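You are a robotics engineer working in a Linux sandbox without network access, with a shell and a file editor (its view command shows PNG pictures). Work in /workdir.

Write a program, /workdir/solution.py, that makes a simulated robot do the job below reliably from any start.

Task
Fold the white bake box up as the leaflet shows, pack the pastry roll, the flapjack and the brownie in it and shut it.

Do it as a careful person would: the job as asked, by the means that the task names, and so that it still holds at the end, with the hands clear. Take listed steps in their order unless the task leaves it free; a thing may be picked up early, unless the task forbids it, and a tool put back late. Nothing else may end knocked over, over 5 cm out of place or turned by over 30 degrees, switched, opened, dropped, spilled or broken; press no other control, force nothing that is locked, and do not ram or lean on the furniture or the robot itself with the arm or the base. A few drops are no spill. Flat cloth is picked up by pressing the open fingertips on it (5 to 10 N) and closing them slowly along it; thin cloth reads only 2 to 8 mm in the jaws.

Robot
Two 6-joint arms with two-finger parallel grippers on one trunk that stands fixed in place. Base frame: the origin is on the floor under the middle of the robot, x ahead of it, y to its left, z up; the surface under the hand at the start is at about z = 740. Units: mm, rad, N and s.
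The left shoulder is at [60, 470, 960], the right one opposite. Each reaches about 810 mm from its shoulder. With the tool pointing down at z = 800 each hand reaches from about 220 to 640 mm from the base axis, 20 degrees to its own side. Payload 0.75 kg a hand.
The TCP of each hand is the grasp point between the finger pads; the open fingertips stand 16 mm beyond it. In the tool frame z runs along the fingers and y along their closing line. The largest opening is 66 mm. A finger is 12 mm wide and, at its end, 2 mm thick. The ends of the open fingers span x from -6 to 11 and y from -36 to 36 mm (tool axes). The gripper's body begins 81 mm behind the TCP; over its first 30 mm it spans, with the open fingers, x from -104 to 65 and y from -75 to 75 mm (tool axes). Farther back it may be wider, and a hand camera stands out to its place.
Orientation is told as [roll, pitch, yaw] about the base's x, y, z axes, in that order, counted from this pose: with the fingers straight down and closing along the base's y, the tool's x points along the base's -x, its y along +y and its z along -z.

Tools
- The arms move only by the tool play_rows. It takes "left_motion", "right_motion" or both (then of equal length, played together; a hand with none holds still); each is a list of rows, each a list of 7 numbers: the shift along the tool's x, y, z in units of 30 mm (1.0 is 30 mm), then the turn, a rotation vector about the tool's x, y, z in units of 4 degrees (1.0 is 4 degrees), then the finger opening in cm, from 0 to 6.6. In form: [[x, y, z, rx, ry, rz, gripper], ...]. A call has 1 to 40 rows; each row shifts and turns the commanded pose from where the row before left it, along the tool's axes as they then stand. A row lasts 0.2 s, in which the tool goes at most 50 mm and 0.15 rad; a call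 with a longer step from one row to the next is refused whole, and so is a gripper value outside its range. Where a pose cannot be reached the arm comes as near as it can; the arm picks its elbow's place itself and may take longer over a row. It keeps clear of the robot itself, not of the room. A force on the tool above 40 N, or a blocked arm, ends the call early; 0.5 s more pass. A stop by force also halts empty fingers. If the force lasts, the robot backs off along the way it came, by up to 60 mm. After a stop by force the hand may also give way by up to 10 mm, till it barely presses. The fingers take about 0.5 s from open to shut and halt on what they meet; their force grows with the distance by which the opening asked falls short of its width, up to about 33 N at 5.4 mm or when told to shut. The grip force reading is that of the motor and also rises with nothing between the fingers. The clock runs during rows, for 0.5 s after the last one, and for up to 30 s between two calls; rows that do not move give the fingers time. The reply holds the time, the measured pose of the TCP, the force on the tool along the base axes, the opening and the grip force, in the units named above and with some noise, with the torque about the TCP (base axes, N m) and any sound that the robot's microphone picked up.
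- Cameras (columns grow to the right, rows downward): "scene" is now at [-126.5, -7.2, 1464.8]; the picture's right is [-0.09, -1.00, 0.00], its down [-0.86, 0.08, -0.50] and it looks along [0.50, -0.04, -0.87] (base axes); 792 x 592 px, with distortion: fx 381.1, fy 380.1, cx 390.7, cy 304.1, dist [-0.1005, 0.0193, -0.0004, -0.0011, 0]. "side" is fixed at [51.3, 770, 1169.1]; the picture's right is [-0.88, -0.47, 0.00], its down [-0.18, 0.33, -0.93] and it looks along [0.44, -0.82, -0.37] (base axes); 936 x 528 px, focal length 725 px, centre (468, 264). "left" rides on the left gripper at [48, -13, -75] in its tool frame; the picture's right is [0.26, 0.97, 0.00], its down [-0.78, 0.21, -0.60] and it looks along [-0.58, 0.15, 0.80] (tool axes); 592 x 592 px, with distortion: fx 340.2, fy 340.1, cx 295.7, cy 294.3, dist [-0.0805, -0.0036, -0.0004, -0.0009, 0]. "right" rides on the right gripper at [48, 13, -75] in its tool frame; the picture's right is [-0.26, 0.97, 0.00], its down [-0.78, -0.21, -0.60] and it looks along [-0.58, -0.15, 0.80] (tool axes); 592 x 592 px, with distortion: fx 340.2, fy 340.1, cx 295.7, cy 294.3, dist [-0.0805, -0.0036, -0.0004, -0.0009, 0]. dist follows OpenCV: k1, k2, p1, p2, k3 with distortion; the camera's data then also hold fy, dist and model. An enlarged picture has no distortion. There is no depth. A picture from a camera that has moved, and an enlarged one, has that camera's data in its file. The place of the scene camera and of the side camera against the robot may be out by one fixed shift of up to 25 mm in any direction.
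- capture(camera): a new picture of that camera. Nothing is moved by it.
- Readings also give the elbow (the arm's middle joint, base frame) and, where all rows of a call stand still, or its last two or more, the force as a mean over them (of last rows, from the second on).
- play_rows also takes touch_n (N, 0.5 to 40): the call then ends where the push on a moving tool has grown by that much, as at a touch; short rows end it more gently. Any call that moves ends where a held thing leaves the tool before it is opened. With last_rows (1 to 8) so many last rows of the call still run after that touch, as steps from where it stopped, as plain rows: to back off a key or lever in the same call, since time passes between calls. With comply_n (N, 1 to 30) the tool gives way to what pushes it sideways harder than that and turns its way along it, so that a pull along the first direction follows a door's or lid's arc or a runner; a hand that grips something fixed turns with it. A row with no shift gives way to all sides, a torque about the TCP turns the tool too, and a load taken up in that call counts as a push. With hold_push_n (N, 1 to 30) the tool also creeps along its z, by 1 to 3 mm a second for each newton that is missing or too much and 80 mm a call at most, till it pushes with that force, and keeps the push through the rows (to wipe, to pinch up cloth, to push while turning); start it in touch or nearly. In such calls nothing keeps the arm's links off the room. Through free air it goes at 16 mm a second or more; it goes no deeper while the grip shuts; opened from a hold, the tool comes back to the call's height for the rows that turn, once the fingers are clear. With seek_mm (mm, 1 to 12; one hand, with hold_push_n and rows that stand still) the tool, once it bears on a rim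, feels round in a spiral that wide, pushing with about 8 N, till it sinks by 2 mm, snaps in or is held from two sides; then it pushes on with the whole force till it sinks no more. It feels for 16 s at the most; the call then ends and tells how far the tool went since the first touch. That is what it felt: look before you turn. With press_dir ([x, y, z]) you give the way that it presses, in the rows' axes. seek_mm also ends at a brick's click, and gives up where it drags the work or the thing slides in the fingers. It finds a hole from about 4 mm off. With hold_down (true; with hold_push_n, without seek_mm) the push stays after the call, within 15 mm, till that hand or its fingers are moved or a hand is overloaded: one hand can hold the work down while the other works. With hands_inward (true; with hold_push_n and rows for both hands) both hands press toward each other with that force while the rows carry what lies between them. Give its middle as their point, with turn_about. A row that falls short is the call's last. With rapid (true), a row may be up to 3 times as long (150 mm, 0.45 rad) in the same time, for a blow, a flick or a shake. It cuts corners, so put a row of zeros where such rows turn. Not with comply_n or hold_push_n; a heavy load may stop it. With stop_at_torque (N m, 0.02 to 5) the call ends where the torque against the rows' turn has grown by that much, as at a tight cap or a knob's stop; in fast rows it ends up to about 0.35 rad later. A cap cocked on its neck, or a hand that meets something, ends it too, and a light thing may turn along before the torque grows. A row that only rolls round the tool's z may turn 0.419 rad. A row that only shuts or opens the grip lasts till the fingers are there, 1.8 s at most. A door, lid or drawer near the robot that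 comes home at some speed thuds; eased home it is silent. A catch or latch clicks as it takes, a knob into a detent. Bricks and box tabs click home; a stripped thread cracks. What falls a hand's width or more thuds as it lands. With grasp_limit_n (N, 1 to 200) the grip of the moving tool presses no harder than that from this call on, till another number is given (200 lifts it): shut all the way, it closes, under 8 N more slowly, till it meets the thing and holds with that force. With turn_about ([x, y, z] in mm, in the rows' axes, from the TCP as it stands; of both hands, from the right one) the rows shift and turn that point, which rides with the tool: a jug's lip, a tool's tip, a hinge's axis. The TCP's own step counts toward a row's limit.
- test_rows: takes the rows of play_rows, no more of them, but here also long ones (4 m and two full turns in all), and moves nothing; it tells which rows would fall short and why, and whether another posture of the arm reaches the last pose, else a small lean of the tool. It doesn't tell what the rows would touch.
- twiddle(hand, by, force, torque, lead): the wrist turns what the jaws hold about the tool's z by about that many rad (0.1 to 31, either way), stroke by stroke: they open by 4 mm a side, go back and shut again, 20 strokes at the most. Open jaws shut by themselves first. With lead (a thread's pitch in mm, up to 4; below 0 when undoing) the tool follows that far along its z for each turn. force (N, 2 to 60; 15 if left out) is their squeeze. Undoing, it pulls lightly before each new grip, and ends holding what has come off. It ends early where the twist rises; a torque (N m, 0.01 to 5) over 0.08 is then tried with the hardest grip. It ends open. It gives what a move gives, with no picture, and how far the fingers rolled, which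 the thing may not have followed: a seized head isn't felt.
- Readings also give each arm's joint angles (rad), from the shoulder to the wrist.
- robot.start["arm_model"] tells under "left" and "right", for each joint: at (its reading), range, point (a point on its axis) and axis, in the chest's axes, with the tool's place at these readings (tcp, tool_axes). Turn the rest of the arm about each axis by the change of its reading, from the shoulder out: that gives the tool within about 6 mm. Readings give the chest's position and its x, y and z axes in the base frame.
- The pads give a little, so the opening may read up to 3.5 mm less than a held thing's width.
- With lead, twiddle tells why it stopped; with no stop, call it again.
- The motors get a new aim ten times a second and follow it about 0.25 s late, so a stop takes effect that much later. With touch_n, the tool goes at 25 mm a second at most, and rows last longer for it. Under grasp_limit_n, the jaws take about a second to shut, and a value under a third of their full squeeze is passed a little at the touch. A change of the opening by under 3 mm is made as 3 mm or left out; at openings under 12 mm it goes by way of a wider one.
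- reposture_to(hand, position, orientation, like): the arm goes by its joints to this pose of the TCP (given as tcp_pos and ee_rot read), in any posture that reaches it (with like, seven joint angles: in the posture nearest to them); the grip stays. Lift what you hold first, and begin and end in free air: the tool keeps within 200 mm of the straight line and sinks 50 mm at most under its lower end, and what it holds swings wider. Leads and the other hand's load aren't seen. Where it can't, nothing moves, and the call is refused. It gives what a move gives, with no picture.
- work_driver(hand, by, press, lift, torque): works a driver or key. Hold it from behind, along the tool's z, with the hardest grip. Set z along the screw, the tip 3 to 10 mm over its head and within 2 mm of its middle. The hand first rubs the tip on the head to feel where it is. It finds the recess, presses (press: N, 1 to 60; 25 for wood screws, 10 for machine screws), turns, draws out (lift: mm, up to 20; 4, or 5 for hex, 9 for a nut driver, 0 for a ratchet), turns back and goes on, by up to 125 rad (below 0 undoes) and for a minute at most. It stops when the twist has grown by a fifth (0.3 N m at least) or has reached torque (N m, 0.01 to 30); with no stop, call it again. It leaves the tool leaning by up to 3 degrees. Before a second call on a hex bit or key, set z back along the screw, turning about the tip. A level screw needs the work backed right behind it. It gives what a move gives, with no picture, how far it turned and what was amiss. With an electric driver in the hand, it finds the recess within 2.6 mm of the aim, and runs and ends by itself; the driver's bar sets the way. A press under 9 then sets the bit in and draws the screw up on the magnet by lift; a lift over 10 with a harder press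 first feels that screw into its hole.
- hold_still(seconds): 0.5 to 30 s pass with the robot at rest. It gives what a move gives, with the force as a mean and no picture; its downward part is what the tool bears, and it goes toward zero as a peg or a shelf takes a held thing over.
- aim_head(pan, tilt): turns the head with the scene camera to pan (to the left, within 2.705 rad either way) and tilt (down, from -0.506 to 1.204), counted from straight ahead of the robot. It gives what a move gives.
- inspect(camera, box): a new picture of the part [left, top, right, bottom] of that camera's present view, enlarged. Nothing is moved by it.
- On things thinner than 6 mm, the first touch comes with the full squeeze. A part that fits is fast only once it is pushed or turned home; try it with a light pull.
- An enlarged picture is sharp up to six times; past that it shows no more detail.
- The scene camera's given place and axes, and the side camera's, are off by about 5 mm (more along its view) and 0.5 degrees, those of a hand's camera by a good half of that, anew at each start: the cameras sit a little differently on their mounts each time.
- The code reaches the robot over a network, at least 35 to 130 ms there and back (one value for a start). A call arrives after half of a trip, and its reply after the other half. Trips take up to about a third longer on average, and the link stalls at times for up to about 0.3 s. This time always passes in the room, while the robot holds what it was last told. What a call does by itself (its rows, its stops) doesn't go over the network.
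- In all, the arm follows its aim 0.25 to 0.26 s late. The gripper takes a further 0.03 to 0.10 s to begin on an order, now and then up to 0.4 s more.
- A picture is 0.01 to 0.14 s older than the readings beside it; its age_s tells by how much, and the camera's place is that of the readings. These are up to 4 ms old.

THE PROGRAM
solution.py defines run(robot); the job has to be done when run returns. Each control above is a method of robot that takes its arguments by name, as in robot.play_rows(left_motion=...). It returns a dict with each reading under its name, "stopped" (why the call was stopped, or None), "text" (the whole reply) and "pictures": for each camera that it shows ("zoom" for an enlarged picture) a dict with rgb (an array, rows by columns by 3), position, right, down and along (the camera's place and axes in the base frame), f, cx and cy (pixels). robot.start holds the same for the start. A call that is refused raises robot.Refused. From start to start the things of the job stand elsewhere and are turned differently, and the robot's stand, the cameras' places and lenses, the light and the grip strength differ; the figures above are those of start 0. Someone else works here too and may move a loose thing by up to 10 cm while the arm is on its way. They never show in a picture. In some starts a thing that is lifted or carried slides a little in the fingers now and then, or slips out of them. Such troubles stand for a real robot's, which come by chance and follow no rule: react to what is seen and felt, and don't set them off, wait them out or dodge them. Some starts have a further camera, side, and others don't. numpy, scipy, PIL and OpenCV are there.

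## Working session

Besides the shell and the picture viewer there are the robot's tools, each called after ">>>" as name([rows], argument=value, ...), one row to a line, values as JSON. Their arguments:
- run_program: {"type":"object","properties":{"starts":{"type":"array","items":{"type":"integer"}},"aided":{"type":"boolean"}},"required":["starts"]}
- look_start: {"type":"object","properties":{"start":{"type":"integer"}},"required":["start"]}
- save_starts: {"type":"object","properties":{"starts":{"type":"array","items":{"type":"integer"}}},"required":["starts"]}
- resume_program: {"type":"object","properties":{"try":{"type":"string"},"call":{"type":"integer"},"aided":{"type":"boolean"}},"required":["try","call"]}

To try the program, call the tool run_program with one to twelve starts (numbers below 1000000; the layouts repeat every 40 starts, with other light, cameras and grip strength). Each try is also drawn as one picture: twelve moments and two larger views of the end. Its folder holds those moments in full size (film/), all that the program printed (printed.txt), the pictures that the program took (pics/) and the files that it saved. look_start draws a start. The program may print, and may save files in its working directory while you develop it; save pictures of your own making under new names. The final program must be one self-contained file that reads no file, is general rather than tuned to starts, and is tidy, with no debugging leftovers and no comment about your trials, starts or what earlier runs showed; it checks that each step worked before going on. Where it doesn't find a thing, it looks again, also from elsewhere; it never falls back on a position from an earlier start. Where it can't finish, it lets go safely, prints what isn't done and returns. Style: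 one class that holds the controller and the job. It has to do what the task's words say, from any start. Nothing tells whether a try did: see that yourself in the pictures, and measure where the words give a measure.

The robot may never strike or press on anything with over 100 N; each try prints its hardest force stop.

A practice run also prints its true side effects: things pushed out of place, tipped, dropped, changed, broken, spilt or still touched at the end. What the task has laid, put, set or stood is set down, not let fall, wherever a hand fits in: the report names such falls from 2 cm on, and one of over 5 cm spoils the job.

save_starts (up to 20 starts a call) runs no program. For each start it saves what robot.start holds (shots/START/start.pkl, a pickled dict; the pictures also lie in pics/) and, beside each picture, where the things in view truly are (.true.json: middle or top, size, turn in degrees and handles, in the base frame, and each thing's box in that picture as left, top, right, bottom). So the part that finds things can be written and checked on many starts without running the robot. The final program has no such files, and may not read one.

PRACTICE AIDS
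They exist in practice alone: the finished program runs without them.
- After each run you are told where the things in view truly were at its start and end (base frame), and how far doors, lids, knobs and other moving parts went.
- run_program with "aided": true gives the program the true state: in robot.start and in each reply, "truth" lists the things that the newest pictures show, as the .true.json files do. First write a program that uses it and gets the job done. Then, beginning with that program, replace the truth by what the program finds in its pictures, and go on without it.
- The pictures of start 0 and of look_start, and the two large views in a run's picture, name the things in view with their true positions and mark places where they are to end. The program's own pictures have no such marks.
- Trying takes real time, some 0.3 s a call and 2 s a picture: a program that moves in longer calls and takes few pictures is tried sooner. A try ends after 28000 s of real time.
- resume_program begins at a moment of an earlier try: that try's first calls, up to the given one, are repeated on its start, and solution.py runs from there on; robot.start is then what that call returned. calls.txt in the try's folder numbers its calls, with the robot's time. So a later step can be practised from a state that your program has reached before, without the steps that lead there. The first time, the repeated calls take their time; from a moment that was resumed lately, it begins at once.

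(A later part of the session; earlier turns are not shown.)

```bash
cd /workdir; for s in 47 49 50 51; do echo "#### $s"; ./lk 080_start$s | grep -v 'look [.0-9/]*:$' | sed 's/ [LR][FB]E[-0-9()]*//g; s/ [LR]S[-0-9()]*//g; s/ ba-\?[0-9]//' | head -62; done
```

```text
#### 47
[380] === 10 lock the front wall t=923
[380] * try (lock_front)
[384] look r .96/.97:
[397] look r .98/.98:
[406] ~fo: | l -37,161,55 lag -1,0,-0 w56 g0
[410] ~fo: TILT2 fr93 to46 in11 | l -37,58,56 lag 4,3,2 w59 g0
[411] ~fo: fr87 to85 in14 | l -36,61,50 lag 1,3,-7 w41 g2
[416] ~fo: fr89 to97 in63 | l -37,64,45 lag -5,9,-22 w27 g4
[418] ~fo: | l -37,59,41 lag -7,12,-27 w34 g1
[419] ~fo: in59 | l -38,58,31 lag -6,8,-17 w34 g0
[420] ~fo: in63 | l -38,61,20 lag -4,3,-11 w28 g1
[421] ~fo: TILT1 to71 in109 | l -38,71,17 lag -4,3,-7 w8 g25
[422] ~squeeze<fo: TILT1 | l -38,71,17 lag -4,3,-7 w9 g11
[424] ~: TILT1 | r 66,68,75 lag 1,0,2 w0 g24
[429] ~land: TILT2 | r 66,68,54 lag -4,-7,-21 w0 g24
[430] ~push: TILT2 | r 66,68,54 lag -7,-9,-27 w0 g23
[431] ~push: TILT2 to72 | r 66,68,54 lag -9,-9,-29 w0 g23
[432] ~push: TILT2 in108 | r 66,68,54 lag -12,-9,-31 w0 g23
[433] ~push: TILT2 | r 66,68,54 lag -17,-10,-35 w0 g23
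[434] ~: TILT4 | l -38,71,17 lag 3,4,-1 w45 g0
[435] ~push: TILT5 | r 66,68,54 lag -17,-10,-36 w0 g24
[437] ~: to75 | r 66,-50,80 lag 1,-1,1 w0 g23
[448] look .95/.95: fr(89) to(82) in(98)
[448] * try (lock_front)
[452] look r .92/.92: to75(82) in104(98)
[461] look .93/.93: to(82) in(98)
[465] look r .92/.92: to76(82) in103(98)
[471] look .92/.92: to76(82) in103(98)
[474] ~fo: | l -37,105,55 lag 2,0,-1 w57 g0
[477] ~fo: | l -37,58,56 lag 1,-1,1 w57 g0
[478] ~fo: | l -36,61,50 lag -5,7,-18 w41 g0
[479] ~fo: to80 in99 | l -37,64,45 lag -7,9,-23 w28 g3
[480] <> heard: click, click
[481] ~fo: | l -37,59,41 lag -7,15,-30 w34 g0
[482] ~fo: | l -38,58,31 lag -5,9,-19 w34 g0
[483] ~fo: | l -38,61,20 lag -4,5,-13 w28 g0
[484] ~fo: TILT2 | l -38,71,17 lag -2,1,-8 w8 g33
[485] ~squeeze<fo: TILT2 | l -38,71,17 lag -2,1,-7 w9 g11
[487] ~: TILT2 | r 66,68,75 lag 2,-0,3 w0 g25
[492] ~land: TILT2 | r 66,68,54 lag -7,-8,-25 w0 g25
[493] ~push: TILT3 | r 66,68,54 lag -10,-9,-30 w0 g25
[494] ~: TILT3 | l -38,71,17 lag 2,2,0 w45 g0
[495] ~push: TILT4 | r 66,68,54 lag -13,-10,-34 w0 g25
[497] ~: | r 66,-50,80 lag -1,-0,-1 w0 g25
[506] look .95/.95: to(90) in(90)
[506] = end: LW1
#### 49
[452] === 10 lock the front wall t=1041
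[452] * try (lock_front)
[456] look r .96/.95: to1(18) in19(0)
[465] look .98/.98: to(19) in(0)
[469] look r .97/.97: fr(48)
[477] ~fo: | l -37,160,55 lag -0,3,-3 w56 g0
[481] ~fo: TILT1 fr94 to19 in38 | l -37,58,56 lag 6,2,2 w58 g0
[482] ~fo: fr89 to21 in85 | l -36,61,50 lag 3,4,-7 w42 g1
[483] ~fo: to17 in103 | l -37,64,45 lag 3,1,-2 w28 g4
[485] ~fo: to30 in119 | l -37,59,41 lag -3,7,-17 w32 g2
[486] ~fo: to27 in122 | l -38,58,31 lag -3,5,-13 w35 g1
[487] ~fo: in125 | l -38,61,20 lag -2,1,-4 w28 g6
[488] ~fo: fr91 to56 in123 | l -38,71,17 lag -2,1,-2 w8 g32
[489] ~squeeze<fo: to58 in121 | l -38,71,17 lag -1,1,-2 w9 g10
[491] ~: | r 66,68,75 lag 1,-0,1 w0 g25
[496] ~land: TILT1 to60 in119 | r 66,68,54 lag 0,-1,3 w0 g25
[497] ~push: TILT1 | r 66,68,54 lag 0,-0,3 w0 g25
[498] <> heard: click, click
[498] ~push: TILT1 to80 in100 | r 66,68,54 lag 1,-1,0 w0 g25
[499] ~: to89 in92 | l -38,71,17 lag 2,1,0 w45 g0
[500] ~push: | r 66,68,54 lag -0,-2,-1 w0 g25
[502] ~: | r 66,-50,80 lag 1,-0,1 w0 g25
[511] look .94/.94: fr(89) to(90) in(90)
[511] = end:
#### 50
[436] === 10 lock the front wall t=1027
[436] * try (lock_front)
[440] look r .95/.95: to12(20) in7(0)
[449] look .99/.99: to(19) in(0)
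[453] look r .99/.99:
[462] ~fo: | l -37,160,55 lag 0,-1,-0 w56 g0
[466] ~fo: TILT3 fr97 to32 in16 | l -37,58,56 lag 1,3,2 w59 g0
[467] ~fo: fr95 to52 in18 | l -36,61,50 lag 2,-1,3 w43 g3
[468] ~fo: to58 | l -37,64,45 lag 2,-6,10 w30 g6
[470] STOP  3 (left hand): the force on the tool passed its limit at 40 N
[472] ~fo: fr93 to66 in16 | l -33,59,55 lag 0,0,-0 w32 g0
[472] TROUBLE  3 (left hand): the force on the tool passed its limit at 40 N
[474] ~squeeze<withdraw: | l -33,59,55 lag 0,1,-0 w42 g0
[481] ~squeeze<withdraw: | r -2,-100,5 lag -1,-0,-0 w66 g0
[487] look .99/.99: fr(51) to(40) in(6)
[487] * try (lock_front)
[491] look r .99/.99: in8(6)
[496] look .98/.98: in(6)
[499] ~fo: | l -37,138,55 lag -1,-0,1 w56 g0
[503] ~fo: TILT1 fr92 to45 in12 | l -37,58,56 lag 2,2,0 w58 g0
[504] ~fo: fr83 to75 in20 | l -36,61,50 lag 2,3,-3 w42 g3
[509] ~fo: fr88 to87 in72 | l -37,64,45 lag -3,6,-21 w29 g3
[511] ~fo: to89 | l -37,59,41 lag -6,10,-25 w32 g0
[512] ~fo: to87 in68 | l -38,58,31 lag -4,5,-15 w35 g0
[513] ~fo: in72 | l -38,61,20 lag -3,2,-7 w28 g0
[514] ~fo: to72 in109 | l -38,70,17 lag -3,-0,-4 w8 g22
[515] ~squeeze<fo: | l -38,70,17 lag -3,-0,-3 w9 g10
[517] ~: | r 66,68,75 lag -2,0,0 w0 g15
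[520] ~land: to74 in106 | r 66,68,54 lag -8,-7,-24 w0 g15
[521] ~push: | r 66,68,54 lag -9,-9,-29 w0 g16
[522] ~push: | r 66,68,54 lag -11,-9,-30 w0 g15
[523] ~push: | r 66,68,54 lag -11,-9,-31 w0 g15
[524] ~push: | r 66,68,54 lag -16,-10,-34 w0 g15
[525] ~: TILT4 | l -38,70,17 lag 4,4,-0 w45 g0
[526] ~push: TILT5 | r 66,68,54 lag -17,-10,-40 w0 g16
[528] ~: | r 66,-50,80 lag -0,-1,-3 w0 g16
[539] look .84/.85: fr(89) to(82) in(98)
[539] * try (lock_front)
[543] look r .93/.93: to74(82) in105(98)
[549] look .92/.92: to74(82) in105(98)
[552] ~fo: | l -37,105,55 lag 1,-0,1 w56 g0
[553] ~fo: | l -37,58,56 lag 1,2,-1 w59 g0
[554] ~fo: | l -36,61,50 lag -3,8,-19 w41 g0
[555] ~fo: to76 in103 | l -37,64,45 lag -4,7,-23 w28 g3
[557] ~fo: to78 in101 | l -37,59,41 lag -5,13,-31 w34 g0
[558] ~fo: | l -38,58,31 lag -5,7,-20 w34 g0
[559] ~fo: | l -38,61,20 lag -2,5,-10 w28 g0
[560] ~fo: TILT2 in103 | l -38,71,17 lag -3,-1,-7 w8 g22
[561] ~squeeze<fo: TILT2 | l -38,71,17 lag -3,-1,-7 w9 g10
[563] ~: TILT1 | r 66,68,75 lag -3,-0,3 w0 g17
[567] ~land: TILT1 | r 66,68,54 lag -7,-5,-26 w0 g17
[568] ~push: TILT2 | r 66,68,54 lag -8,-6,-28 w0 g18
[569] ~push: TILT2 | r 66,68,54 lag -9,-6,-30 w0 g17
[570] ~push: TILT2 | r 66,68,54 lag -11,-7,-31 w0 g17
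[571] STOP  2 (right hand): the force on the tool passed its limit at 44 N
[573] ~push: TILT1 | r 52,61,21 lag -1,0,-1 w0 g0
[573] TROUBLE  2 (right hand): the force on the tool passed its limit at 44 N
[575] ~squeeze<withdraw: | l -38,76,5 lag 0,0,-0 w19 g0
[582] ~squeeze<withdraw: TILT13 | r 50,62,19 lag -1,1,1 w28 g0
[589] look .46/.69/.69/.69/.69: fr(58) to(60) in(65)
[589] * try (lock_front)
[594] look r .74/.74: fr90(58) to77(59) in102(64)
#### 51
[418] === 10 lock the front wall t=1004
[418] * try (lock_front)
[422] look r .98/.98:
[435] look r .98/.98:
[444] ~fo: | l -37,161,55 lag 1,-0,-0 w56 g0
[448] ~fo: TILT3 fr93 to44 in10 | l -37,58,56 lag 5,2,3 w59 g0
[449] ~fo: fr90 to72 in14 | l -36,61,50 lag 3,1,-2 w42 g2
[450] ~fo: to98 in52 | l -37,64,45 lag 1,6,-15 w27 g3
[452] ~fo: in58 | l -37,59,41 lag -5,9,-24 w34 g1
[453] ~fo: to95 in56 | l -38,58,31 lag -3,5,-14 w34 g1
[454] ~fo: in59 | l -38,61,20 lag -2,2,-4 w27 g4
[455] ~fo: to81 in86 | l -38,70,17 lag -1,-2,-0 w17 g28
[456] ~squeeze<fo: | l -38,70,17 lag -1,-2,-1 w18 g10
[458] ~: in88 | r 66,68,75 lag -2,3,3 w0 g22
[463] ~land: to79 | r 66,68,54 lag -3,-9,-23 w0 g22
[464] ~push: | r 66,68,54 lag -6,-9,-26 w0 g22
[465] ~push: | r 66,68,54 lag -7,-10,-28 w0 g22
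[466] ~push: | r 66,68,54 lag -9,-10,-29 w0 g21
[467] ~push: | r 66,68,54 lag -10,-10,-30 w0 g21
[468] ~: TILT6 in86 | l -38,70,17 lag 3,1,1 w45 g0
[469] ~push: TILT6 | r 66,68,54 lag -14,-12,-36 w0 g21
[471] ~: | r 66,-50,80 lag 1,-0,-1 w0 g22
[482] look .97/.97: fr(48) to(59) in(65)
[482] * try (lock_front)
[486] look r .96/.96: fr52(48) to57(58) in52(64)
[495] look .98/.98: fr(48) in(64)
[499] look r .98/.98: in52(64)
[505] look .99/.99: in52(64)
[508] ~fo: | l -37,111,55 lag 0,-2,2 w57 g0
[512] ~fo: fr91 to52 in50 | l -37,58,56 lag 4,-4,16 w56 g0
[513] ~fo: | l -36,61,50 lag 5,-4,14 w40 g0
[514] ~fo: to50 in49 | l -37,64,45 lag 5,-3,13 w26 g0
[516] ~fo: | l -37,59,41 lag 7,-2,15 w33 g0
[517] ~fo: in50 | l -38,58,31 lag 11,-2,23 w34 g3
[518] ~fo: to48 in54 | l -38,61,20 lag 11,-4,34 w32 g9
[519] ~fo: to39 in90 | l -38,71,17 lag 12,-4,37 w12 g29
[520] ~squeeze<fo: to49 in75 | l -38,71,17 lag 12,-5,37 w13 g10
[522] ~: to53 | r 66,68,75 lag 0,1,3 w0 g24
[525] ~land: to62 in60 | r 66,68,54 lag -1,-0,1 w0 g24
[526] ~push: to71 in50 | r 66,68,54 lag -1,-1,-0 w0 g23
[527] STOP  2 (right hand): the force on the tool passed its limit at 40 N
[529] ~push: in56 | r 63,68,56 lag -0,-0,-0 w0 g0
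[529] TROUBLE  2 (right hand): the force on the tool passed its limit at 40 N
[531] ~squeeze<withdraw: fr89 to72 in53 | l -26,65,55 lag -0,0,-1 w20 g0
[538] ~squeeze<withdraw: fr86 | r 62,69,56 lag -2,5,7 w27 g0
[545] look .99/.99: fr(53) to(61) in(46)
[545] * try (lock_front)
[549] look r .96/.96: to57(61) in51(46)
[558] look 1/1: to(61) in(46)
[562] look r 1/.99: in51(46)
[568] look .99/.99: in51(46)
[571] ~fo: | l -37,109,55 lag -1,-0,1 w56 g0
[574] ~fo: fr91 to52 | l -37,58,56 lag 1,-5,16 w58 g0
[575] ~fo: in49 | l -36,61,50 lag 1,-4,14 w40 g0
[576] ~fo: to49 | l -37,64,45 lag 2,-2,13 w26 g0
[578] ~fo: | l -37,59,41 lag 2,-2,15 w33 g1
[579] ~fo: | l -38,58,31 lag 8,-2,23 w34 g3
[580] ~fo: in54 | l -38,61,20 lag 8,-5,34 w32 g9
[581] STOP  1 (left hand): the force on the tool passed its limit at 50 N
[583] ~fo: fr89 in56 | l -29,60,54 lag 0,1,0 w28 g1
[583] TROUBLE  1 (left hand): the force on the tool passed its limit at 50 N
[585] ~squeeze<withdraw: TILT1 fr83 to53 | l -28,60,54 lag -0,0,2 w38 g1
```

```bash
cd /workdir; sed -n 1,110p src/p1.py; for s in 40 41 47 50 51 52 49; do echo "## $s"; awk '/=== 10 /{p=1} /=== 11 /{p=0} p' runs/080_start$s/log.txt | grep 'land<fold\|squeeze<fold\|~land:' | head -3 | sed 's/   */ /g' | cut -c1-150; done
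```

```text
"""Folds the bake box as the leaflet shows, packs the three bakes in it and shuts it.

Lengths are in mm, forces in N and the angles of hinges and hands in degrees. The box's own frame has its origin
on the table under the middle of the base, +y towards the front wall and +x towards the left side wall. Card springs
back to about 0.58 of the angle it was held at, so each crease is bent well past the angle it is to keep.
"""
import itertools
import re

import cv2
import numpy as np
from scipy.optimize import least_squares, minimize
from scipy.spatial.transform import Rotation

LEFT, RIGHT = HANDS = ('left', 'right')
SIDE = {LEFT: -1, RIGHT: 1}
SHOULDER = {LEFT: np.array([60., 470, 960]), RIGHT: np.array([60., -470, 960])}
REST = {LEFT: np.array([320., 500, 950]), RIGHT: np.array([300., -560, 950])}
UPPER, CRANK, FORE, HAND = np.hypot(300, 60), np.arctan2(60, 300), 300., 200.
Q_MIN = np.array([-3.05, -1.81, 0.26, -3.05, -1.83, -3.05])
Q_MAX = np.array([3.05, 1.22, 3.10, 3.05, 2.19, 3.05])
STIFFNESS = np.array([200., 130, 160, 60, 100, 40])
DOWN = np.diag([-1., 1, -1])
FLANGE = np.array([[0, 0, 1.], [0, 1, 0], [-1, 0, 0]])
TIP = np.array([3.8, 0, 16.3])
HAND_CORNERS = np.array([(x, y, -97) for x, y in ((-108, 0), (61, 0), (0, 75), (0, -75))] + [(0, 0, 0), (0, 0, -216)])
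EX, EY, EZ = np.eye(3)
ZERO = np.zeros(3)
TABLE, CARD, KEPT_SHARE = 740., 3., 0.58

# Places (x, y, yaw) of the box at which the arms reach what they need, clear of the tray and the leaflet.
FOR_WALLS = (390, -235, 0)
FOR_LOCKING = (368, -122, 0)
FOR_NEAR_WING = (388, -150, 0)
FOR_FAR_WING = (382, -135, -8)
FOR_FLAP = (372, -135, -8)
FOR_PACKING = (360, -135, 20)

# Views for the hands' calibration: fingertips from the middle of the blank, then spin, lean and way of the lean.
VIEWS = {
    RIGHT: [(-60, 20, 190, 0, 0, 0), (-70, 20, 130, 0, 30, -110), (-30, 0, 140, 90, 25, -150),
            (-40, 90, 120, 45, 35, 160), (-20, 60, 150, -60, 30, -150), (-60, 80, 100, 20, 20, -60)],
    LEFT: [(20, 310, 160, -130, 45, 50), (50, 210, 150, -130, 35, 100), (-110, 330, 190, -150, 45, 140),
           (-60, 270, 90, 40, 45, 100), (10, 200, 90, 30, 40, 80), (-110, 140, 130, 20, 45, 150)],
}

# Name: length, width, height, squareness, colour (log red/green and red/blue against the card's), lane in the box.
BAKES = {
    'pastry roll': (100, 40, 28, 4, (0.24, 0.75), -40),
    'flapjack': (85, 38, 22, 14, (0.28, 0.93), 40),
    'brownie': (52, 48, 24, 14, (0.37, 0.61), 0),
}
WOOD = np.array([0.18, 0.47])


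def mirrored(half):
    return half + [(-x, y) for x, y in half[::-1]]


def blank_panels():
    """Name: parent, a point of the hinge, the way from the hinge to the free end, outline; all lying flat."""
    panels = {
        'base': (None, (0, 0), (0, 1), mirrored([(91.5, 74), (91.5, -74)])),
        'front': ('base', (0, 74), (0, 1), mirrored([(92.4, 125.2), (92.4, 74)])),
        'top': ('front', (0, 125.2), (0, 1), mirrored([(88.6, 131.9), (88.6, 125.2)])),
        'inner': ('top', (0, 131.9), (0, 1), mirrored([(85.5, 180), (88.4, 131.9)])),
        'back': ('base', (0, -74), (0, -1), mirrored([(91.4, -74), (91.4, -125)])),
        'lid': ('back', (0, -125), (0, -1), mirrored([(87, -125), (87, -263.2)])),
        'flap': ('lid', (0, -263.2), (0, -1), mirrored([(82, -263.2), (70.5, -305.5)])),
    }
    for s, side in ((1, 'left'), (-1, 'right')):
        for name, parent, at, way, shape in (
                ('side', 'base', (91.5, 0), (1, 0), [(91.5, 72), (142, 72), (142, -72), (91.5, -72)]),
                ('front ear', side + ' side', (118, 70.7), (0, 1),
                 [(94.6, 70.7), (94.6, 129.5), (130.5, 129.5), (140, 110.5), (140, 70.7)]),
                ('back ear', side + ' side', (118, -70.7), (0, -1),
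                 [(140, -70.7), (140, -110.5), (130.5, -129.5), (94.6, -129.5), (94.6, -70.7)]),
                ('wing', 'lid', (86.8, -210), (1, 0),
                 [(86.8, -132), (97, -134), (110, -146), (122, -163), (129.5, -179), (129.5, -239.5), (86.8, -255)])):
            panels[f'{side} {name}'] = (parent, (s * at[0], at[1]), (s * way[0], way[1]),
                                        [(s * x, y) for x, y in shape][::s])
    return panels


PANELS = blank_panels()
HINGES = list(PANELS)[1:]
SIDES = ('right side', 'left side')
INDEX = {name: i for i, name in enumerate(PANELS)}


# ---------------------------------------------------------------- geometry and kinematics

def sin(degrees):
    return np.sin(np.radians(degrees))


def cos(degrees):
    return np.cos(np.radians(degrees))


def bearing(v):
    return np.degrees(np.arctan2(v[1], v[0]))


def wrap(degrees, period=360):
    return (degrees + period / 2) % period - period / 2


def rx(degrees):
    c, s = cos(degrees), sin(degrees)
## 40
[460] ~land<fold_over: box 369,-121,-0 err -4,-1,-0.3 | r 0,-100,3 lag -1,1,2 w56 g0
[480] ~squeeze<fold_over: box 370,-120,-1 err -3,-1,0.1 TILT1 | l -38,70,17 lag -2,2,-3 w9 g15
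[487] ~land: box 373,-119,-0 err -6,-3,-0.3 TILT1 | r 66,68,54 lag 1,0,2 w0 g21
## 41
[424] ~land<fold_over: box 366,-117,-0 err 1,-3,-0.6 | r 0,-100,3 lag 0,1,1 w56 g0
[439] ~squeeze<fold_over: box 366,-116,0 err 1,-4,-0.6 | l -38,70,17 lag -3,1,-5 w9 g11
[444] ~land: box 369,-114,0 err -2,-6,-0.6 | r 66,68,54 lag -4,-7,-21 w0 g16
## 47
[402] ~land<fold_over: box 374,-119,-1 err -9,-0,0.1 | r -0,-100,3 lag 1,1,2 w56 g2
[422] ~squeeze<fold_over: box 373,-116,-0 err -6,-2,-0.8 TILT1 | l -38,71,17 lag -4,3,-7 w9 g11
[429] ~land: box 375,-115,0 err -9,-3,-1.0 TILT2 | r 66,68,54 lag -4,-7,-21 w0 g24
## 50
[458] ~land<fold_over: box 357,-122,-0 err 5,2,-0.0 | r -0,-100,3 lag -2,-1,2 w56 g0
[495] ~land<fold_over: box 358,-122,-0 err 5,2,0.1 | r -0,-100,3 lag 2,1,2 w56 g1
[515] ~squeeze<fold_over: box 358,-122,-0 err 5,1,0.2 | l -38,70,17 lag -3,-0,-3 w9 g10
## 51
[440] ~land<fold_over: box 371,-117,0 err -7,-2,-0.6 | r 0,-100,3 lag 1,0,2 w56 g1
[456] ~squeeze<fold_over: box 371,-117,0 err -7,-3,-0.5 | l -38,70,17 lag -1,-2,-1 w18 g10
[463] ~land: box 371,-116,-0 err -7,-4,-0.2 to79 | r 66,68,54 lag -3,-9,-23 w0 g22
## 52
[410] ~land<fold_over: box 359,-115,-0 err 3,-2,-0.0 | r 0,-100,3 lag 1,1,2 w56 g0
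[430] ~squeeze<fold_over: box 359,-115,0 err 5,-1,-0.0 TILT1 | l -38,71,17 lag -1,-3,1 w17 g11
[435] ~land: box 359,-114,-1 err 5,-2,0.8 TILT2 to76 | r 66,68,54 lag 1,3,2 w0 g26
## 49
[473] ~land<fold_over: box 361,-122,-1 err 1,5,0.6 | r 0,-100,3 lag 0,1,1 w56 g0
[489] ~squeeze<fold_over: box 362,-122,-2 err 1,4,0.9 to58 in121 RS88 | l -38,71,17 lag -1,1,-2 w9 g10
[496] ~land: box 364,-122,-1 err -1,4,0.4 TILT1 to60 in119 | r 66,68,54 lag 0,-1,3 w0 g25
```

```bash
cd /workdir; t() { awk -v a=$2 -v b=$3 '$1>=a&&$1<=b' runs/080_start$1/trace.txt | sed 's/q \[[^]]*\] //' | cut -c1-140; echo; }; t 52 432 439; t 46 484 491; t 40 482 491; t 49 491 500; t 41 694 703; t 41 444 450
```

```text
432 play r 15 sent-q [0, 9, -43, 7, 23, 7] F -19,-16,1 T [0.05, -0.34, -0.11]
433 play r 2 sent-q [0, -4, -6, 7, -5, -8] F -4,-4,4 T [-0.27, 0.17, 0.18]
434 play r 2 sent-q [-2, -8, -10, 6, -6, -5] F -20,-15,3 T [-0.19, 0.02, 0.05]
435 play r 5 sent-q [1, 27, 11, -17, 1, 2] F 1,0,17 T [-0.09, -0.03, 0.16]
436 play r 2 sent-q [2, 51, 24, -28, -4, 3] F 5,3,29 T [-0.07, -0.16, 0.09]
437 play r 2 sent-q [-2, 76, 34, -52, -12, 5] F -10,-7,3 T [0.09, -0.37, -0.1]
438 repo r 0 sent-q [0, 78, 29, -45, -6, 6] F 7,3,6 T [-0.25, 0.17, 0.15]
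439 repo l 0 sent-q [-3, -40, -2, -2, 6, -8] F 0,-2,6 T [0.03, 0.08, 0.16]

484 play r 16 sent-q [3, -2, -20, 6, 7, 1] F -20,-16,1 T [0.05, -0.32, -0.1]
485 play r 2 sent-q [2, -9, 1, 7, -1, -3] F -10,-8,2 T [0.03, -0.27, -0.14]
486 play r 2 sent-q [2, -9, 1, 6, -2, -1] F -2,-4,4 T [-0.22, 0.15, 0.09]
487 play r 5 sent-q [4, 30, 16, -17, -6, 3] F 14,7,25 T [-0.18, 0.27, 0.34]
488 play r 2 sent-q [5, 58, 21, -29, -3, 6] F 8,4,30 T [-0.03, 0.38, 0.17]
489 play r 2 sent-q [2, 85, 29, -37, -10, 2] F -14,-10,2 T [0.0, 0.14, 0.05]
490 repo r 0 sent-q [2, 83, 30, -35, -10, 2] F -2,-1,7 T [-0.03, 0.07, 0.02]
491 repo l 0 sent-q [2, -32, 5, -5, -6, 7] F -0,-0,7 T [0.08, 0.14, 0.07]

482 play r 15 sent-q [2, 0, -25, 6, 11, 3] F -22,-15,0 T [0.07, -0.35, -0.1]
483 play r 2 sent-q [1, -12, 1, 7, -12, -8] F -13,-10,3 T [-0.25, 0.19, 0.14]
484 play r 2 sent-q [1, -13, 3, 5, -2, 0] F 8,5,3 T [-0.27, 0.25, 0.17]
485 play r 2 sent-q [2, -53, 6, 4, -4, 1] F 1,0,-5 T [0.24, -0.21, -0.14]
486 play r 2 sent-q [1, -54, 9, 4, -5, 0] F 6,4,-6 T [0.19, -0.13, -0.1]
487 play r 6 sent-q [3, 29, 10, -14, 0, 4] F 8,5,20 T [-0.08, 0.23, 0.19]
488 play r 2 sent-q [4, 54, 17, -26, 1, 7] F -1,-1,27 T [0.29, -0.18, -0.12]
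489 play l 3 sent-q [-1, -53, -2, -5, -2, 3] F -1,2,-6 T [-0.33, 0.04, -0.05]
490 play r 1 sent-q [3, 63, 23, -29, -2, 5] F -3,-4,32 T [0.23, -0.34, -0.07]
491 play r 8 sent-q [1, -50, -22, 4, 9, 3] F -2,-2,-7 T [0.05, -0.36, -0.08]

491 play r 15 sent-q [3, 2, -35, 3, 19, 8] F -18,-14,1 T [0.02, -0.26, -0.07]
492 play r 2 sent-q [2, -5, -3, 4, 1, 3] F 3,2,4 T [-0.17, 0.18, 0.09]
493 play r 2 sent-q [3, -13, -5, 0, -2, -1] F -6,-5,2 T [-0.1, 0.18, 0.13]
494 play r 2 sent-q [3, -52, 0, 0, 4, 1] F 21,15,-5 T [-0.01, 0.06, 0.05]
495 play r 2 sent-q [2, -48, -3, 1, 2, 3] F 20,15,-5 T [-0.06, 0.14, 0.06]
496 play r 5 sent-q [4, 33, 3, -15, 1, 8] F 9,5,21 T [-0.06, 0.07, 0.19]
497 play r 2 sent-q [5, 57, 12, -28, -2, 10] F 4,0,28 T [0.14, -0.06, 0.13]
498 play r 2 sent-q [7, 80, 18, -39, 0, 11] F 2,-2,38 T [0.31, -0.19, -0.08]
499 play l 3 sent-q [-1, -52, 1, -4, -8, -2] F -0,1,-6 T [-0.06, 0.03, 0.02]
500 play r 1 sent-q [7, 66, 12, -34, 0, 10] F -1,-5,33 T [0.28, -0.18, 0.0]

694 play r 15 sent-q [3, -4, -19, 12, 7, 4] F -19,-16,1 T [0.1, -0.4, -0.07]
695 play r 2 sent-q [3, -10, 2, 6, -13, 0] F -2,-2,4 T [-0.28, 0.2, 0.14]
696 play r 2 sent-q [4, -12, 5, 5, -14, 1] F -4,-4,3 T [-0.25, 0.23, 0.15]
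697 play r 2 sent-q [5, -15, 9, 6, -18, 0] F -6,-6,4 T [-0.28, 0.25, 0.15]
698 play r 2 sent-q [5, -51, 0, 5, -4, 6] F 22,18,-5 T [-0.3, 0.22, 0.18]
699 play r 5 sent-q [7, 27, 6, -15, 2, 6] F -6,-6,17 T [0.4, -0.24, -0.19]
700 play r 2 sent-q [9, 52, 16, -26, -1, 9] F 10,7,26 T [0.05, 0.18, 0.15]
701 play l 3 sent-q [0, -56, -8, -1, 1, 5] F 1,-2,-8 T [-0.25, 0.08, -0.02]
702 play r 1 sent-q [8, 63, 17, -32, -3, 9] F 12,7,31 T [0.25, 0.4, 0.08]
703 play r 7 sent-q [3, -59, -1, 0, -1, 2] F 2,1,-7 T [0.16, -0.14, -0.11]

444 play r 6 sent-q [2, -8, 1, -1, -2, 4] F 4,4,5 T [-0.03, 0.23, 0.07]
445 play r 2 sent-q [1, 9, 0, -10, 0, 10] F 14,10,13 T [-0.27, -0.24, 0.13]
446 play r 2 sent-q [-1, 35, 4, -20, 0, 13] F 6,5,20 T [0.03, -0.28, -0.01]
447 play r 2 sent-q [-4, 54, 10, -23, -5, 12] F -17,-12,28 T [0.23, -1.16, -0.16]
448 play r 2 sent-q [-4, 75, 16, -31, -4, 14] F -11,-7,38 T [0.17, -1.37, -0.17]
449 play l 3 sent-q [5, -54, 0, -4, -3, -4] F 5,-11,0 T [0.28, 0.01, 0.1]
450 repo l 0 sent-q [4, -61, 0, -6, -3, -2] F 0,-1,3 T [0.0, -0.04, -0.1]
```

```bash
cd /workdir; for s in 46 49 50 40 41; do echo "## $s"; awk '/=== 9 /{p=1} /=== 10 /{p=0} p' runs/080_start$s/log.txt | grep 'pry\|raise_front\|look to\|look fr' | grep -v 'swing\|rise<\|\* try' | sed 's/   */ /g; s/ box [-0-9,]* err/ e/; s/ [LR][FB]E[-0-9()]*//g; s/ [LR]S[-0-9()]*//g' | cut -c1-130 | awk '/~/{ if ($0 !~ / (to|in|fr)-?[0-9]/) next} {print}'; done
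```

```text
## 46
[390] look to r .98/.98/.98: e -8,3,0.4
[397] ~pry: e -6,8,-0.3 to5 in5 | r -0,147,6 lag -1,-3,-1 w55 g6
[398] ~pry: e -6,9,-0.3 to14 in13 | r -0,144,13 lag -2,-2,-0 w55 g8
[399] ~pry: e -6,10,-0.3 to20 in21 | r -0,141,19 lag -2,-2,0 w52 g6
[400] ~pry: e -6,10,-0.3 in26 | r 0,139,19 lag -2,-1,1 w52 g5
[402] ~pry: e -6,10,-0.3 to5 in19 | r 0,144,12 lag -2,-1,-0 w52 g10
[403] ~pry: e -6,11,-0.3 in14 | r 0,151,14 lag -2,-2,0 w66 g0
[409] look to r .99/.98/.98: e -7,2,0.1 to4(16) in14(0)
[426] ~raise_front: e -8,2,0.1 fr88 to11 in19 | l -18,51,88 lag 2,1,4 w46 g0
[428] ~raise_front: e -8,2,0.1 fr50 to7 in15 | l -17,131,106 lag 2,0,-1 w46 g0
[438] look fr .97/.97/.97: e -7,2,-0.1 fr(48) to(22) in(0)
## 49
[404] look to r .97/.97/.97: e 2,7,0.9
[411] ~pry: e 2,11,0.3 to6 in5 | r -0,148,7 lag -2,-4,-2 w58 g7
[412] ~pry: e 2,13,-0.0 to14 in13 | r -0,146,13 lag -3,-4,-1 w56 g7
[413] ~pry: e 2,16,-0.0 in28 | r 0,141,19 lag -4,-4,-1 w51 g7
[414] ~pry: e 2,16,-0.1 to11 in34 | r 0,138,19 lag -3,-2,0 w51 g5
[416] ~pry: e 2,18,-0.0 to-0 in17 | r 0,143,12 lag -3,-2,-2 w47 g0
[423] look to r .97/.97/.97: e 2,6,0.6 to-0(14) in17(0)
[440] ~raise_front: e -1,5,0.7 fr90 to5 in24 | l -18,51,88 lag 4,1,1 w46 g0
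[442] ~raise_front: e -2,5,0.7 fr51 to1 in19 | l -17,131,106 lag 1,-1,1 w46 g0
[452] look fr .97/.97/.97: e 3,6,0.8 fr(50) to(19) in(0)
## 50
[389] look to r .97/.97/.97: e 6,3,0.3
[395] ~pry: e 5,6,0.0 to6 in5 | r 0,149,7 lag -2,-3,-1 w59 g6
[396] ~pry: e 5,6,0.0 to15 in14 | r 0,146,14 lag -2,-3,-1 w58 g6
[397] ~pry: e 5,9,-0.8 to28 | r -0,142,20 lag -4,-2,-1 w53 g5
[398] ~pry: e 5,10,-0.9 in17 | r 0,139,19 lag -3,-1,1 w52 g7
[400] ~pry: e 5,10,-0.8 to12 in12 | r -0,144,12 lag -4,-0,-1 w52 g9
[401] ~pry: e 4,10,-0.8 to9 in6 | r 0,151,14 lag -3,-0,-1 w66 g0
[407] look to r .97/.97/.97: e 5,3,0.1 to9(14) in6(0)
[424] ~raise_front: e 4,1,0.1 fr88 to18 in10 | l -18,51,88 lag 2,1,0 w46 g0
[426] ~raise_front: e 4,1,0.0 fr50 to12 in7 | l -17,131,106 lag -1,-2,-0 w46 g0
[436] look fr .96/.96/.96: e 6,2,0.1 fr(49) to(21) in(0)
## 40
[374] look to r .96/.97/.96: e -4,1,-0.2
[380] ~pry: e -4,4,-0.5 to5 in5 | r -0,149,7 lag -1,-5,-2 w59 g6
[381] ~pry: e -4,4,-0.5 to14 in14 | r -0,146,14 lag -1,-4,-1 w58 g6
[382] ~pry: e -4,7,-0.4 to7 in-1 | r 0,142,20 lag -2,-4,-3 w49 g0
[390] look to r .96/.96/.96: e -4,1,-0.2 to6(4)
[397] ~pry: e -4,3,-0.2 to12 in2 | r -0,149,7 lag -2,-2,-2 w59 g7
[398] ~pry: e -4,3,-0.8 to22 in9 | r -0,146,14 lag -2,-2,-0 w57 g6
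[399] ~pry: e -5,4,-0.9 to34 in14 | r -0,142,20 lag -2,-2,-0 w55 g6
[400] ~pry: e -5,4,-0.9 to36 | r 0,140,20 lag -2,-1,-0 w54 g4
[402] ~pry: e -4,6,-0.8 to22 in6 | r -0,145,12 lag -3,-0,-1 w53 g8
[403] ~pry: e -5,7,-0.9 to17 in0 | r -0,151,14 lag -3,-0,-1 w66 g0
[409] look to r .97/.97/.97: e -4,1,0.2 to17
[426] ~raise_front: e -4,0,0.1 fr88 to25 in4 | l -18,51,88 lag 4,1,2 w46 g1
[428] ~raise_front: e -4,0,0.1 fr50 to18 in2 | l -17,131,106 lag 1,0,1 w46 g0
[438] look fr .97/.97/.97: e -3,0,0.0 fr(49) to(21)
## 41
[335] look to r .97/.97/.97: e -1,-1,-0.7
[342] ~pry: e 0,2,-0.8 to5 in5 | r 0,149,7 lag -3,-3,-2 w59 g7
[343] ~pry: e 0,3,-0.9 to14 in14 | r 0,146,14 lag -2,-3,-1 w58 g6
[344] ~pry: e 0,4,-1.0 to28 | r -0,142,20 lag -3,-3,-1 w53 g7
[345] ~pry: e 0,5,-1.1 to30 | r -0,139,20 lag -3,-1,-0 w53 g7
[347] ~pry: e 1,5,-1.1 to17 in6 | r 0,144,12 lag -3,-0,-1 w52 g9
[348] ~pry: e 1,6,-1.0 to12 in0 | r 0,151,14 lag -4,-1,-1 w66 g0
[354] look to r .97/.97/.97: e -0,-1,-0.3 to12
[361] ~pry: e 0,1,-0.5 to18 in4 | r -0,148,7 lag -2,-4,-2 w58 g6
[362] ~pry: e 0,1,-0.5 to29 in11 | r 0,145,14 lag -3,-3,-1 w57 g6
[363] ~pry: e 0,2,-1.0 to42 in13 | r 0,141,19 lag -3,-2,-1 w52 g6
[364] ~pry: e 0,2,-1.2 to44 | r 0,138,19 lag -3,0,0 w52 g7
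[366] ~pry: e 1,4,-1.1 to29 in7 | r 0,144,12 lag -3,0,-0 w51 g7
[367] ~pry: e 1,4,-1.2 to21 in0 | r -0,150,14 lag -4,0,-1 w66 g0
[373] look to r .97/.97/.97: e -1,-1,-0.7 to21
[390] ~raise_front: e -1,-3,-0.8 fr72 to55 in8 | l -18,51,88 lag 2,-1,6 w46 g0
[392] ~raise_front: e -2,-3,-0.8 fr40 to30 in2 | l -17,131,106 lag 2,-1,1 w46 g0
[402] look fr .97/.97/.97: e 0,-3,-0.6 fr(39) to(33)
```

```bash
cd /workdir; ./lg 080_start45 275 320 v | cut -c1-200; awk '$1>=296&&$1<=317' runs/080_start45/trace.txt | cut -c1-170
```

```text
[275] ~rise<park: | r -96,-0,77 lag 1,2,4 w22 g0
[277] ~swing<park: | r -90,-325,210 lag -2,3,-1 w66 g0
[279] look .99/.99:
[282] ~swing<travel: | l 64,158,78 lag 2,-0,2 w0 g24
[283] ~descend<land: | l 64,158,11 lag 0,-1,1 w0 g24
[287] ~land<pin: | l 64,158,3 lag 1,-2,2 w0 g24
[289] ~swing<travel: | r -96,107,80 lag 1,3,0 w24 g0
[291] look r 1/1:
[292] ~descend<fold_ear: | r -96,107,35 lag -2,-1,-1 w24 g0
[293] ~squeeze<fold_ear: RS85 | r -96,107,35 lag 1,-1,-3 w3 g8
[294] <> right hand out of reach, approached as far as the arm can: row 5 (row 5: the arm would meet the other arm; short by 3.0 mm and 0.087 rad)
[296] <> right hand out of reach, approached as far as the arm can: row 1 (row 1: the arm would meet the other arm; short by 7.0 mm and 0.07 rad)
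[298] <> right hand out of reach, approached as far as the arm can: row 1 (row 1: the arm would meet the other arm; short by 12.0 mm and 0.122 rad)
[300] <> right hand out of reach, approached as far as the arm can: row 1 (row 1: the arm would meet the other arm; short by 8.0 mm and 0.105 rad)
[302] <> right hand out of reach, approached as far as the arm can: row 1 (row 1: the arm would meet the other arm; short by 9.0 mm and 0.122 rad)
[304] <> right hand out of reach, approached as far as the arm can: row 1 (row 1: the arm would meet the other arm; short by 9.0 mm and 0.122 rad)
[305] ~fold_ear: RS89 RFE18 | r -81,104,33 lag 0,0,0 w3 g5
[305] TROUBLE the right arm cannot follow
[307] ~squeeze<withdraw: | l 63,155,5 lag 1,0,0 w10 g0
[308] ~rise<park: | l 63,155,77 lag -1,1,-13 w10 g0
[309] STOP stopped in row 4 (left hand): the force on the tool passed its limit at 40 N (the readings are from after the stop); the commanded pose is now the measured one
[311] ~swing<park: | l 62,171,56 lag -0,1,-3 w66 g0
[313] ~squeeze<withdraw: | l 60,173,49 lag 0,0,-0 w66 g0
[314] ~rise<park: RFE15 | l 60,173,77 lag -4,5,-23 w66 g0
[315] STOP stopped in row 3 (left hand): the force on the tool passed its limit at 40 N (the readings are from after the stop); the commanded pose is now the measured one
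[317] ~swing<park: | l 59,189,49 lag -0,-0,-0 w66 g0
296 play r 26 q [0.984, 0.528, 1.767, -0.04, 0.875, -0.268] sent-q [-133, -154, 214, 4, -115, 2039] F -1,-2,4 T [-0.33, 0.15, 0.06]
297 repo r 0 q [0.984, 0.528, 1.767, -0.039, 0.875, -0.268] sent-q [-133, -154, 214, 3, -115, 2039] F -0,0,6 T [-0.22, 0.1, -0.03]
298 play r 25 q [0.984, 0.528, 1.767, -0.04, 0.875, -0.262] sent-q [-133, -154, 215, 3, -115, 2032] F -5,-7,4 T [0.32, -0.19, 0.08]
299 repo r 0 q [0.984, 0.528, 1.767, -0.04, 0.875, -0.263] sent-q [-133, -154, 214, 3, -115, 2033] F -1,-0,6 T [-0.14, 0.13, -0.05]
300 play r 25 q [0.984, 0.528, 1.767, -0.039, 0.875, -0.256] sent-q [-133, -154, 215, 4, -115, 2026] F -2,-3,5 T [0.14, -0.08, 0.1]
301 repo r 0 q [0.984, 0.528, 1.767, -0.039, 0.875, -0.256] sent-q [-133, -154, 215, 4, -115, 2026] F 0,-0,7 T [-0.15, 0.12, 0.0]
302 play r 24 q [0.984, 0.528, 1.767, -0.039, 0.876, -0.256] sent-q [-133, -155, 215, 4, -115, 2026] F -2,-3,6 T [0.01, -0.01, 0.02]
303 repo r 0 q [0.984, 0.528, 1.767, -0.039, 0.876, -0.258] sent-q [-133, -155, 215, 4, -115, 2028] F -0,-0,7 T [-0.19, 0.12, -0.02]
304 play r 24 q [0.984, 0.528, 1.767, -0.039, 0.876, -0.258] sent-q [-133, -155, 215, 4, -115, 2028] F -1,-3,7 T [-0.02, 0.03, 0.04]
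305 repo r 0 q [0.984, 0.529, 1.767, -0.04, 0.875, -0.26] sent-q [-133, -156, 215, 4, -115, 2030] F 0,-0,7 T [-0.1, 0.09, -0.01]
306 repo l 0 q [0.974, 1.026, 1.016, -0.072, 0.566, -0.063] sent-q [2, 33, 23, -5, -1, 8] F -2,2,9 T [-0.07, 0.04, -0.03]
307 play l 2 q [0.974, 1.027, 1.016, -0.081, 0.565, -0.057] sent-q [0, -32, -4, 8, 0, -7] F 7,-11,-2 T [0.12, 0.12, 0.0]
308 play l 4 q [0.974, 0.923, 1.006, -0.074, 0.698, -0.068] sent-q [0, -78, -6, 0, 4, 7] F 8,-13,-13 T [-0.17, -0.54, 0.12]
309 play l 35 q [0.958, 0.903, 1.043, -0.075, 0.716, -0.065] sent-q [-426, -528, 448, -1, 225, -47] F -7,12,-0 T [0.28, -0.07, -0.02]
310 repo l 0 q [0.96, 0.908, 1.046, -0.073, 0.712, -0.064] sent-q [-428, -532, 445, -4, 228, -49] F 0,-1,4 T [0.02, -0.08, 0.02]
311 repo r 0 q [0.991, 0.53, 1.766, -0.038, 0.871, -0.279] sent-q [-7, -1, 1, -1, 5, 22] F -0,1,7 T [-0.15, 0.09, 0.02]
312 repo l 0 q [0.96, 0.919, 1.045, -0.074, 0.716, -0.065] sent-q [-2, -16, -2, -2, -1, 0] F 0,0,4 T [-0.03, -0.04, -0.03]
313 play l 2 q [0.96, 0.919, 1.046, -0.077, 0.717, -0.065] sent-q [0, -32, -5, 2, -1, 0] F 6,-8,-1 T [0.24, 0.25, 0.02]
314 play l 3 q [0.962, 0.906, 1.04, -0.079, 0.77, -0.066] sent-q [-1, -85, -21, 5, 8, 2] F 4,-7,-19 T [-0.15, -0.81, 0.2]
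315 play l 35 q [0.948, 0.894, 1.054, -0.081, 0.785, -0.058] sent-q [-434, -544, 460, 5, 206, -57] F -6,13,2 T [0.22, 0.28, -0.03]
316 repo l 0 q [0.948, 0.902, 1.054, -0.078, 0.784, -0.061] sent-q [-434, -552, 460, 2, 206, -54] F -5,6,4 T [-0.23, -0.25, -0.02]
317 repo r 0 q [0.997, 0.53, 1.764, -0.04, 0.866, -0.294] sent-q [-6, -1, 2, 0, 3, 17] F 0,-0,6 T [-0.12, 0.06, -0.01]
```

```bash
cd /workdir; ./lg 080_start54 700 835 v | grep -v 'swing<\|park\|rise<\|carry_box' | cut -c1-150
```

```text
[700] look .94/.94: to(90) in(90)
[704] look LW r .94/.94/.94:
[705] ~descend<bend: | r 109,-210,13 lag 1,0,-1 w55 g0
[706] ~bend: LW31 | r 91,-210,15 lag 3,1,3 w7 g23
[708] ~bend: LW35 | r 87,-210,16 lag 5,2,5 w8 g25
[709] STOP stopped in row 4 (right hand): the held thing left the tool; the commanded pose is now the measured one
[714] ~bend: LW21 | r 82,-210,15 lag 3,-1,1 w0 g26
[715] ~bend: LW15 | r 76,-210,11 lag 1,-1,0 w0 g25
[717] ~bend: LW21 | r 87,-210,16 lag -1,1,-1 w0 g26
[718] ~squeeze<bend: | r 87,-210,16 lag -0,1,-1 w25 g0
[722] look LW r .85/.85/.94: to93(90)
[722] * try (crease)
[723] ~descend<bend: | r 108,-210,13 lag 1,1,0 w55 g0
[724] ~bend: LW25 | r 91,-210,15 lag 2,2,0 w9 g3
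[726] ~bend: LW32 | r 87,-210,16 lag 4,2,5 w6 g27
[727] STOP stopped in row 1 (right hand): the held thing left the tool; the commanded pose is now the measured one
[732] ~bend: LW22 | r 82,-210,15 lag 2,-0,1 w0 g0
[733] ~bend: LW16 | r 76,-210,11 lag 2,-2,0 w0 g0
[735] ~bend: LW21 | r 87,-210,16 lag -1,0,-1 w0 g0
[736] ~squeeze<bend: | r 87,-210,16 lag -1,1,-1 w25 g0
[740] look LW r .33/.82/.82/.82/.82/.94:
[740] * try (crease)
[740] * try (place)
[744] look r .91/.91: in86(90)
[753] look .94/.94: to(90) in(90)
[757] look LW r .94/.94/.94:
[758] ~descend<bend: | r 109,-210,13 lag 1,0,0 w55 g0
[759] ~bend: LW29 | r 91,-210,15 lag 2,1,3 w7 g21
[761] STOP stopped in row 4 (right hand): the held thing left the tool; the commanded pose is now the measured one
[765] ~bend: LW19 | r 87,-210,16 lag 3,-0,1 w0 g0
[765] TROUBLE the panel is not between the fingers
[767] ~squeeze<withdraw: | l -146,617,214 lag 0,-0,0 w66 g0
[769] ~squeeze<withdraw: LW22 | r 89,-210,16 lag -0,-1,-1 w28 g0
[774] look LW .93/.93/.93:
[774] * try (crease)
[774] * try (place)
[778] look r .92/.92: to93(90) in87(90)
[787] look .94/.94: to(90) in(90)
[791] look LW r .94/.94/.94:
[792] ~descend<bend: | r 109,-210,13 lag 1,1,-0 w55 g0
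[793] ~bend: LW28 | r 91,-210,15 lag 2,1,2 w7 g23
[795] STOP stopped in row 4 (right hand): the held thing left the tool; the commanded pose is now the measured one
[799] ~bend: LW19 | r 87,-210,16 lag 0,-1,1 w0 g0
[799] TROUBLE the panel is not between the fingers
[801] ~squeeze<withdraw: | l -141,617,213 lag -0,-0,0 w66 g0
[803] ~squeeze<withdraw: LW22 | r 87,-211,16 lag -0,-1,-1 w28 g0
[808] look LW .23/.94/.94/.94/.94/.94:
[808] * try (crease)
[808] * try (place)
[812] look r .93/.92: to93(90) in87(90)
[821] look .94/.94: to(90) in(90)
[825] look LW r .94/.94/.94:
[826] ~descend<bend: | r 109,-210,13 lag 1,0,-0 w55 g0
[827] ~bend: LW28 | r 91,-210,15 lag 3,1,2 w7 g22
[829] STOP stopped in row 4 (right hand): the held thing left the tool; the commanded pose is now the measured one
[833] ~bend: LW19 | r 87,-210,16 lag 3,0,1 w0 g26
[833] TROUBLE the panel is not between the fingers
[835] ~squeeze<withdraw: | l -146,615,212 lag 0,-1,0 w66 g0
```

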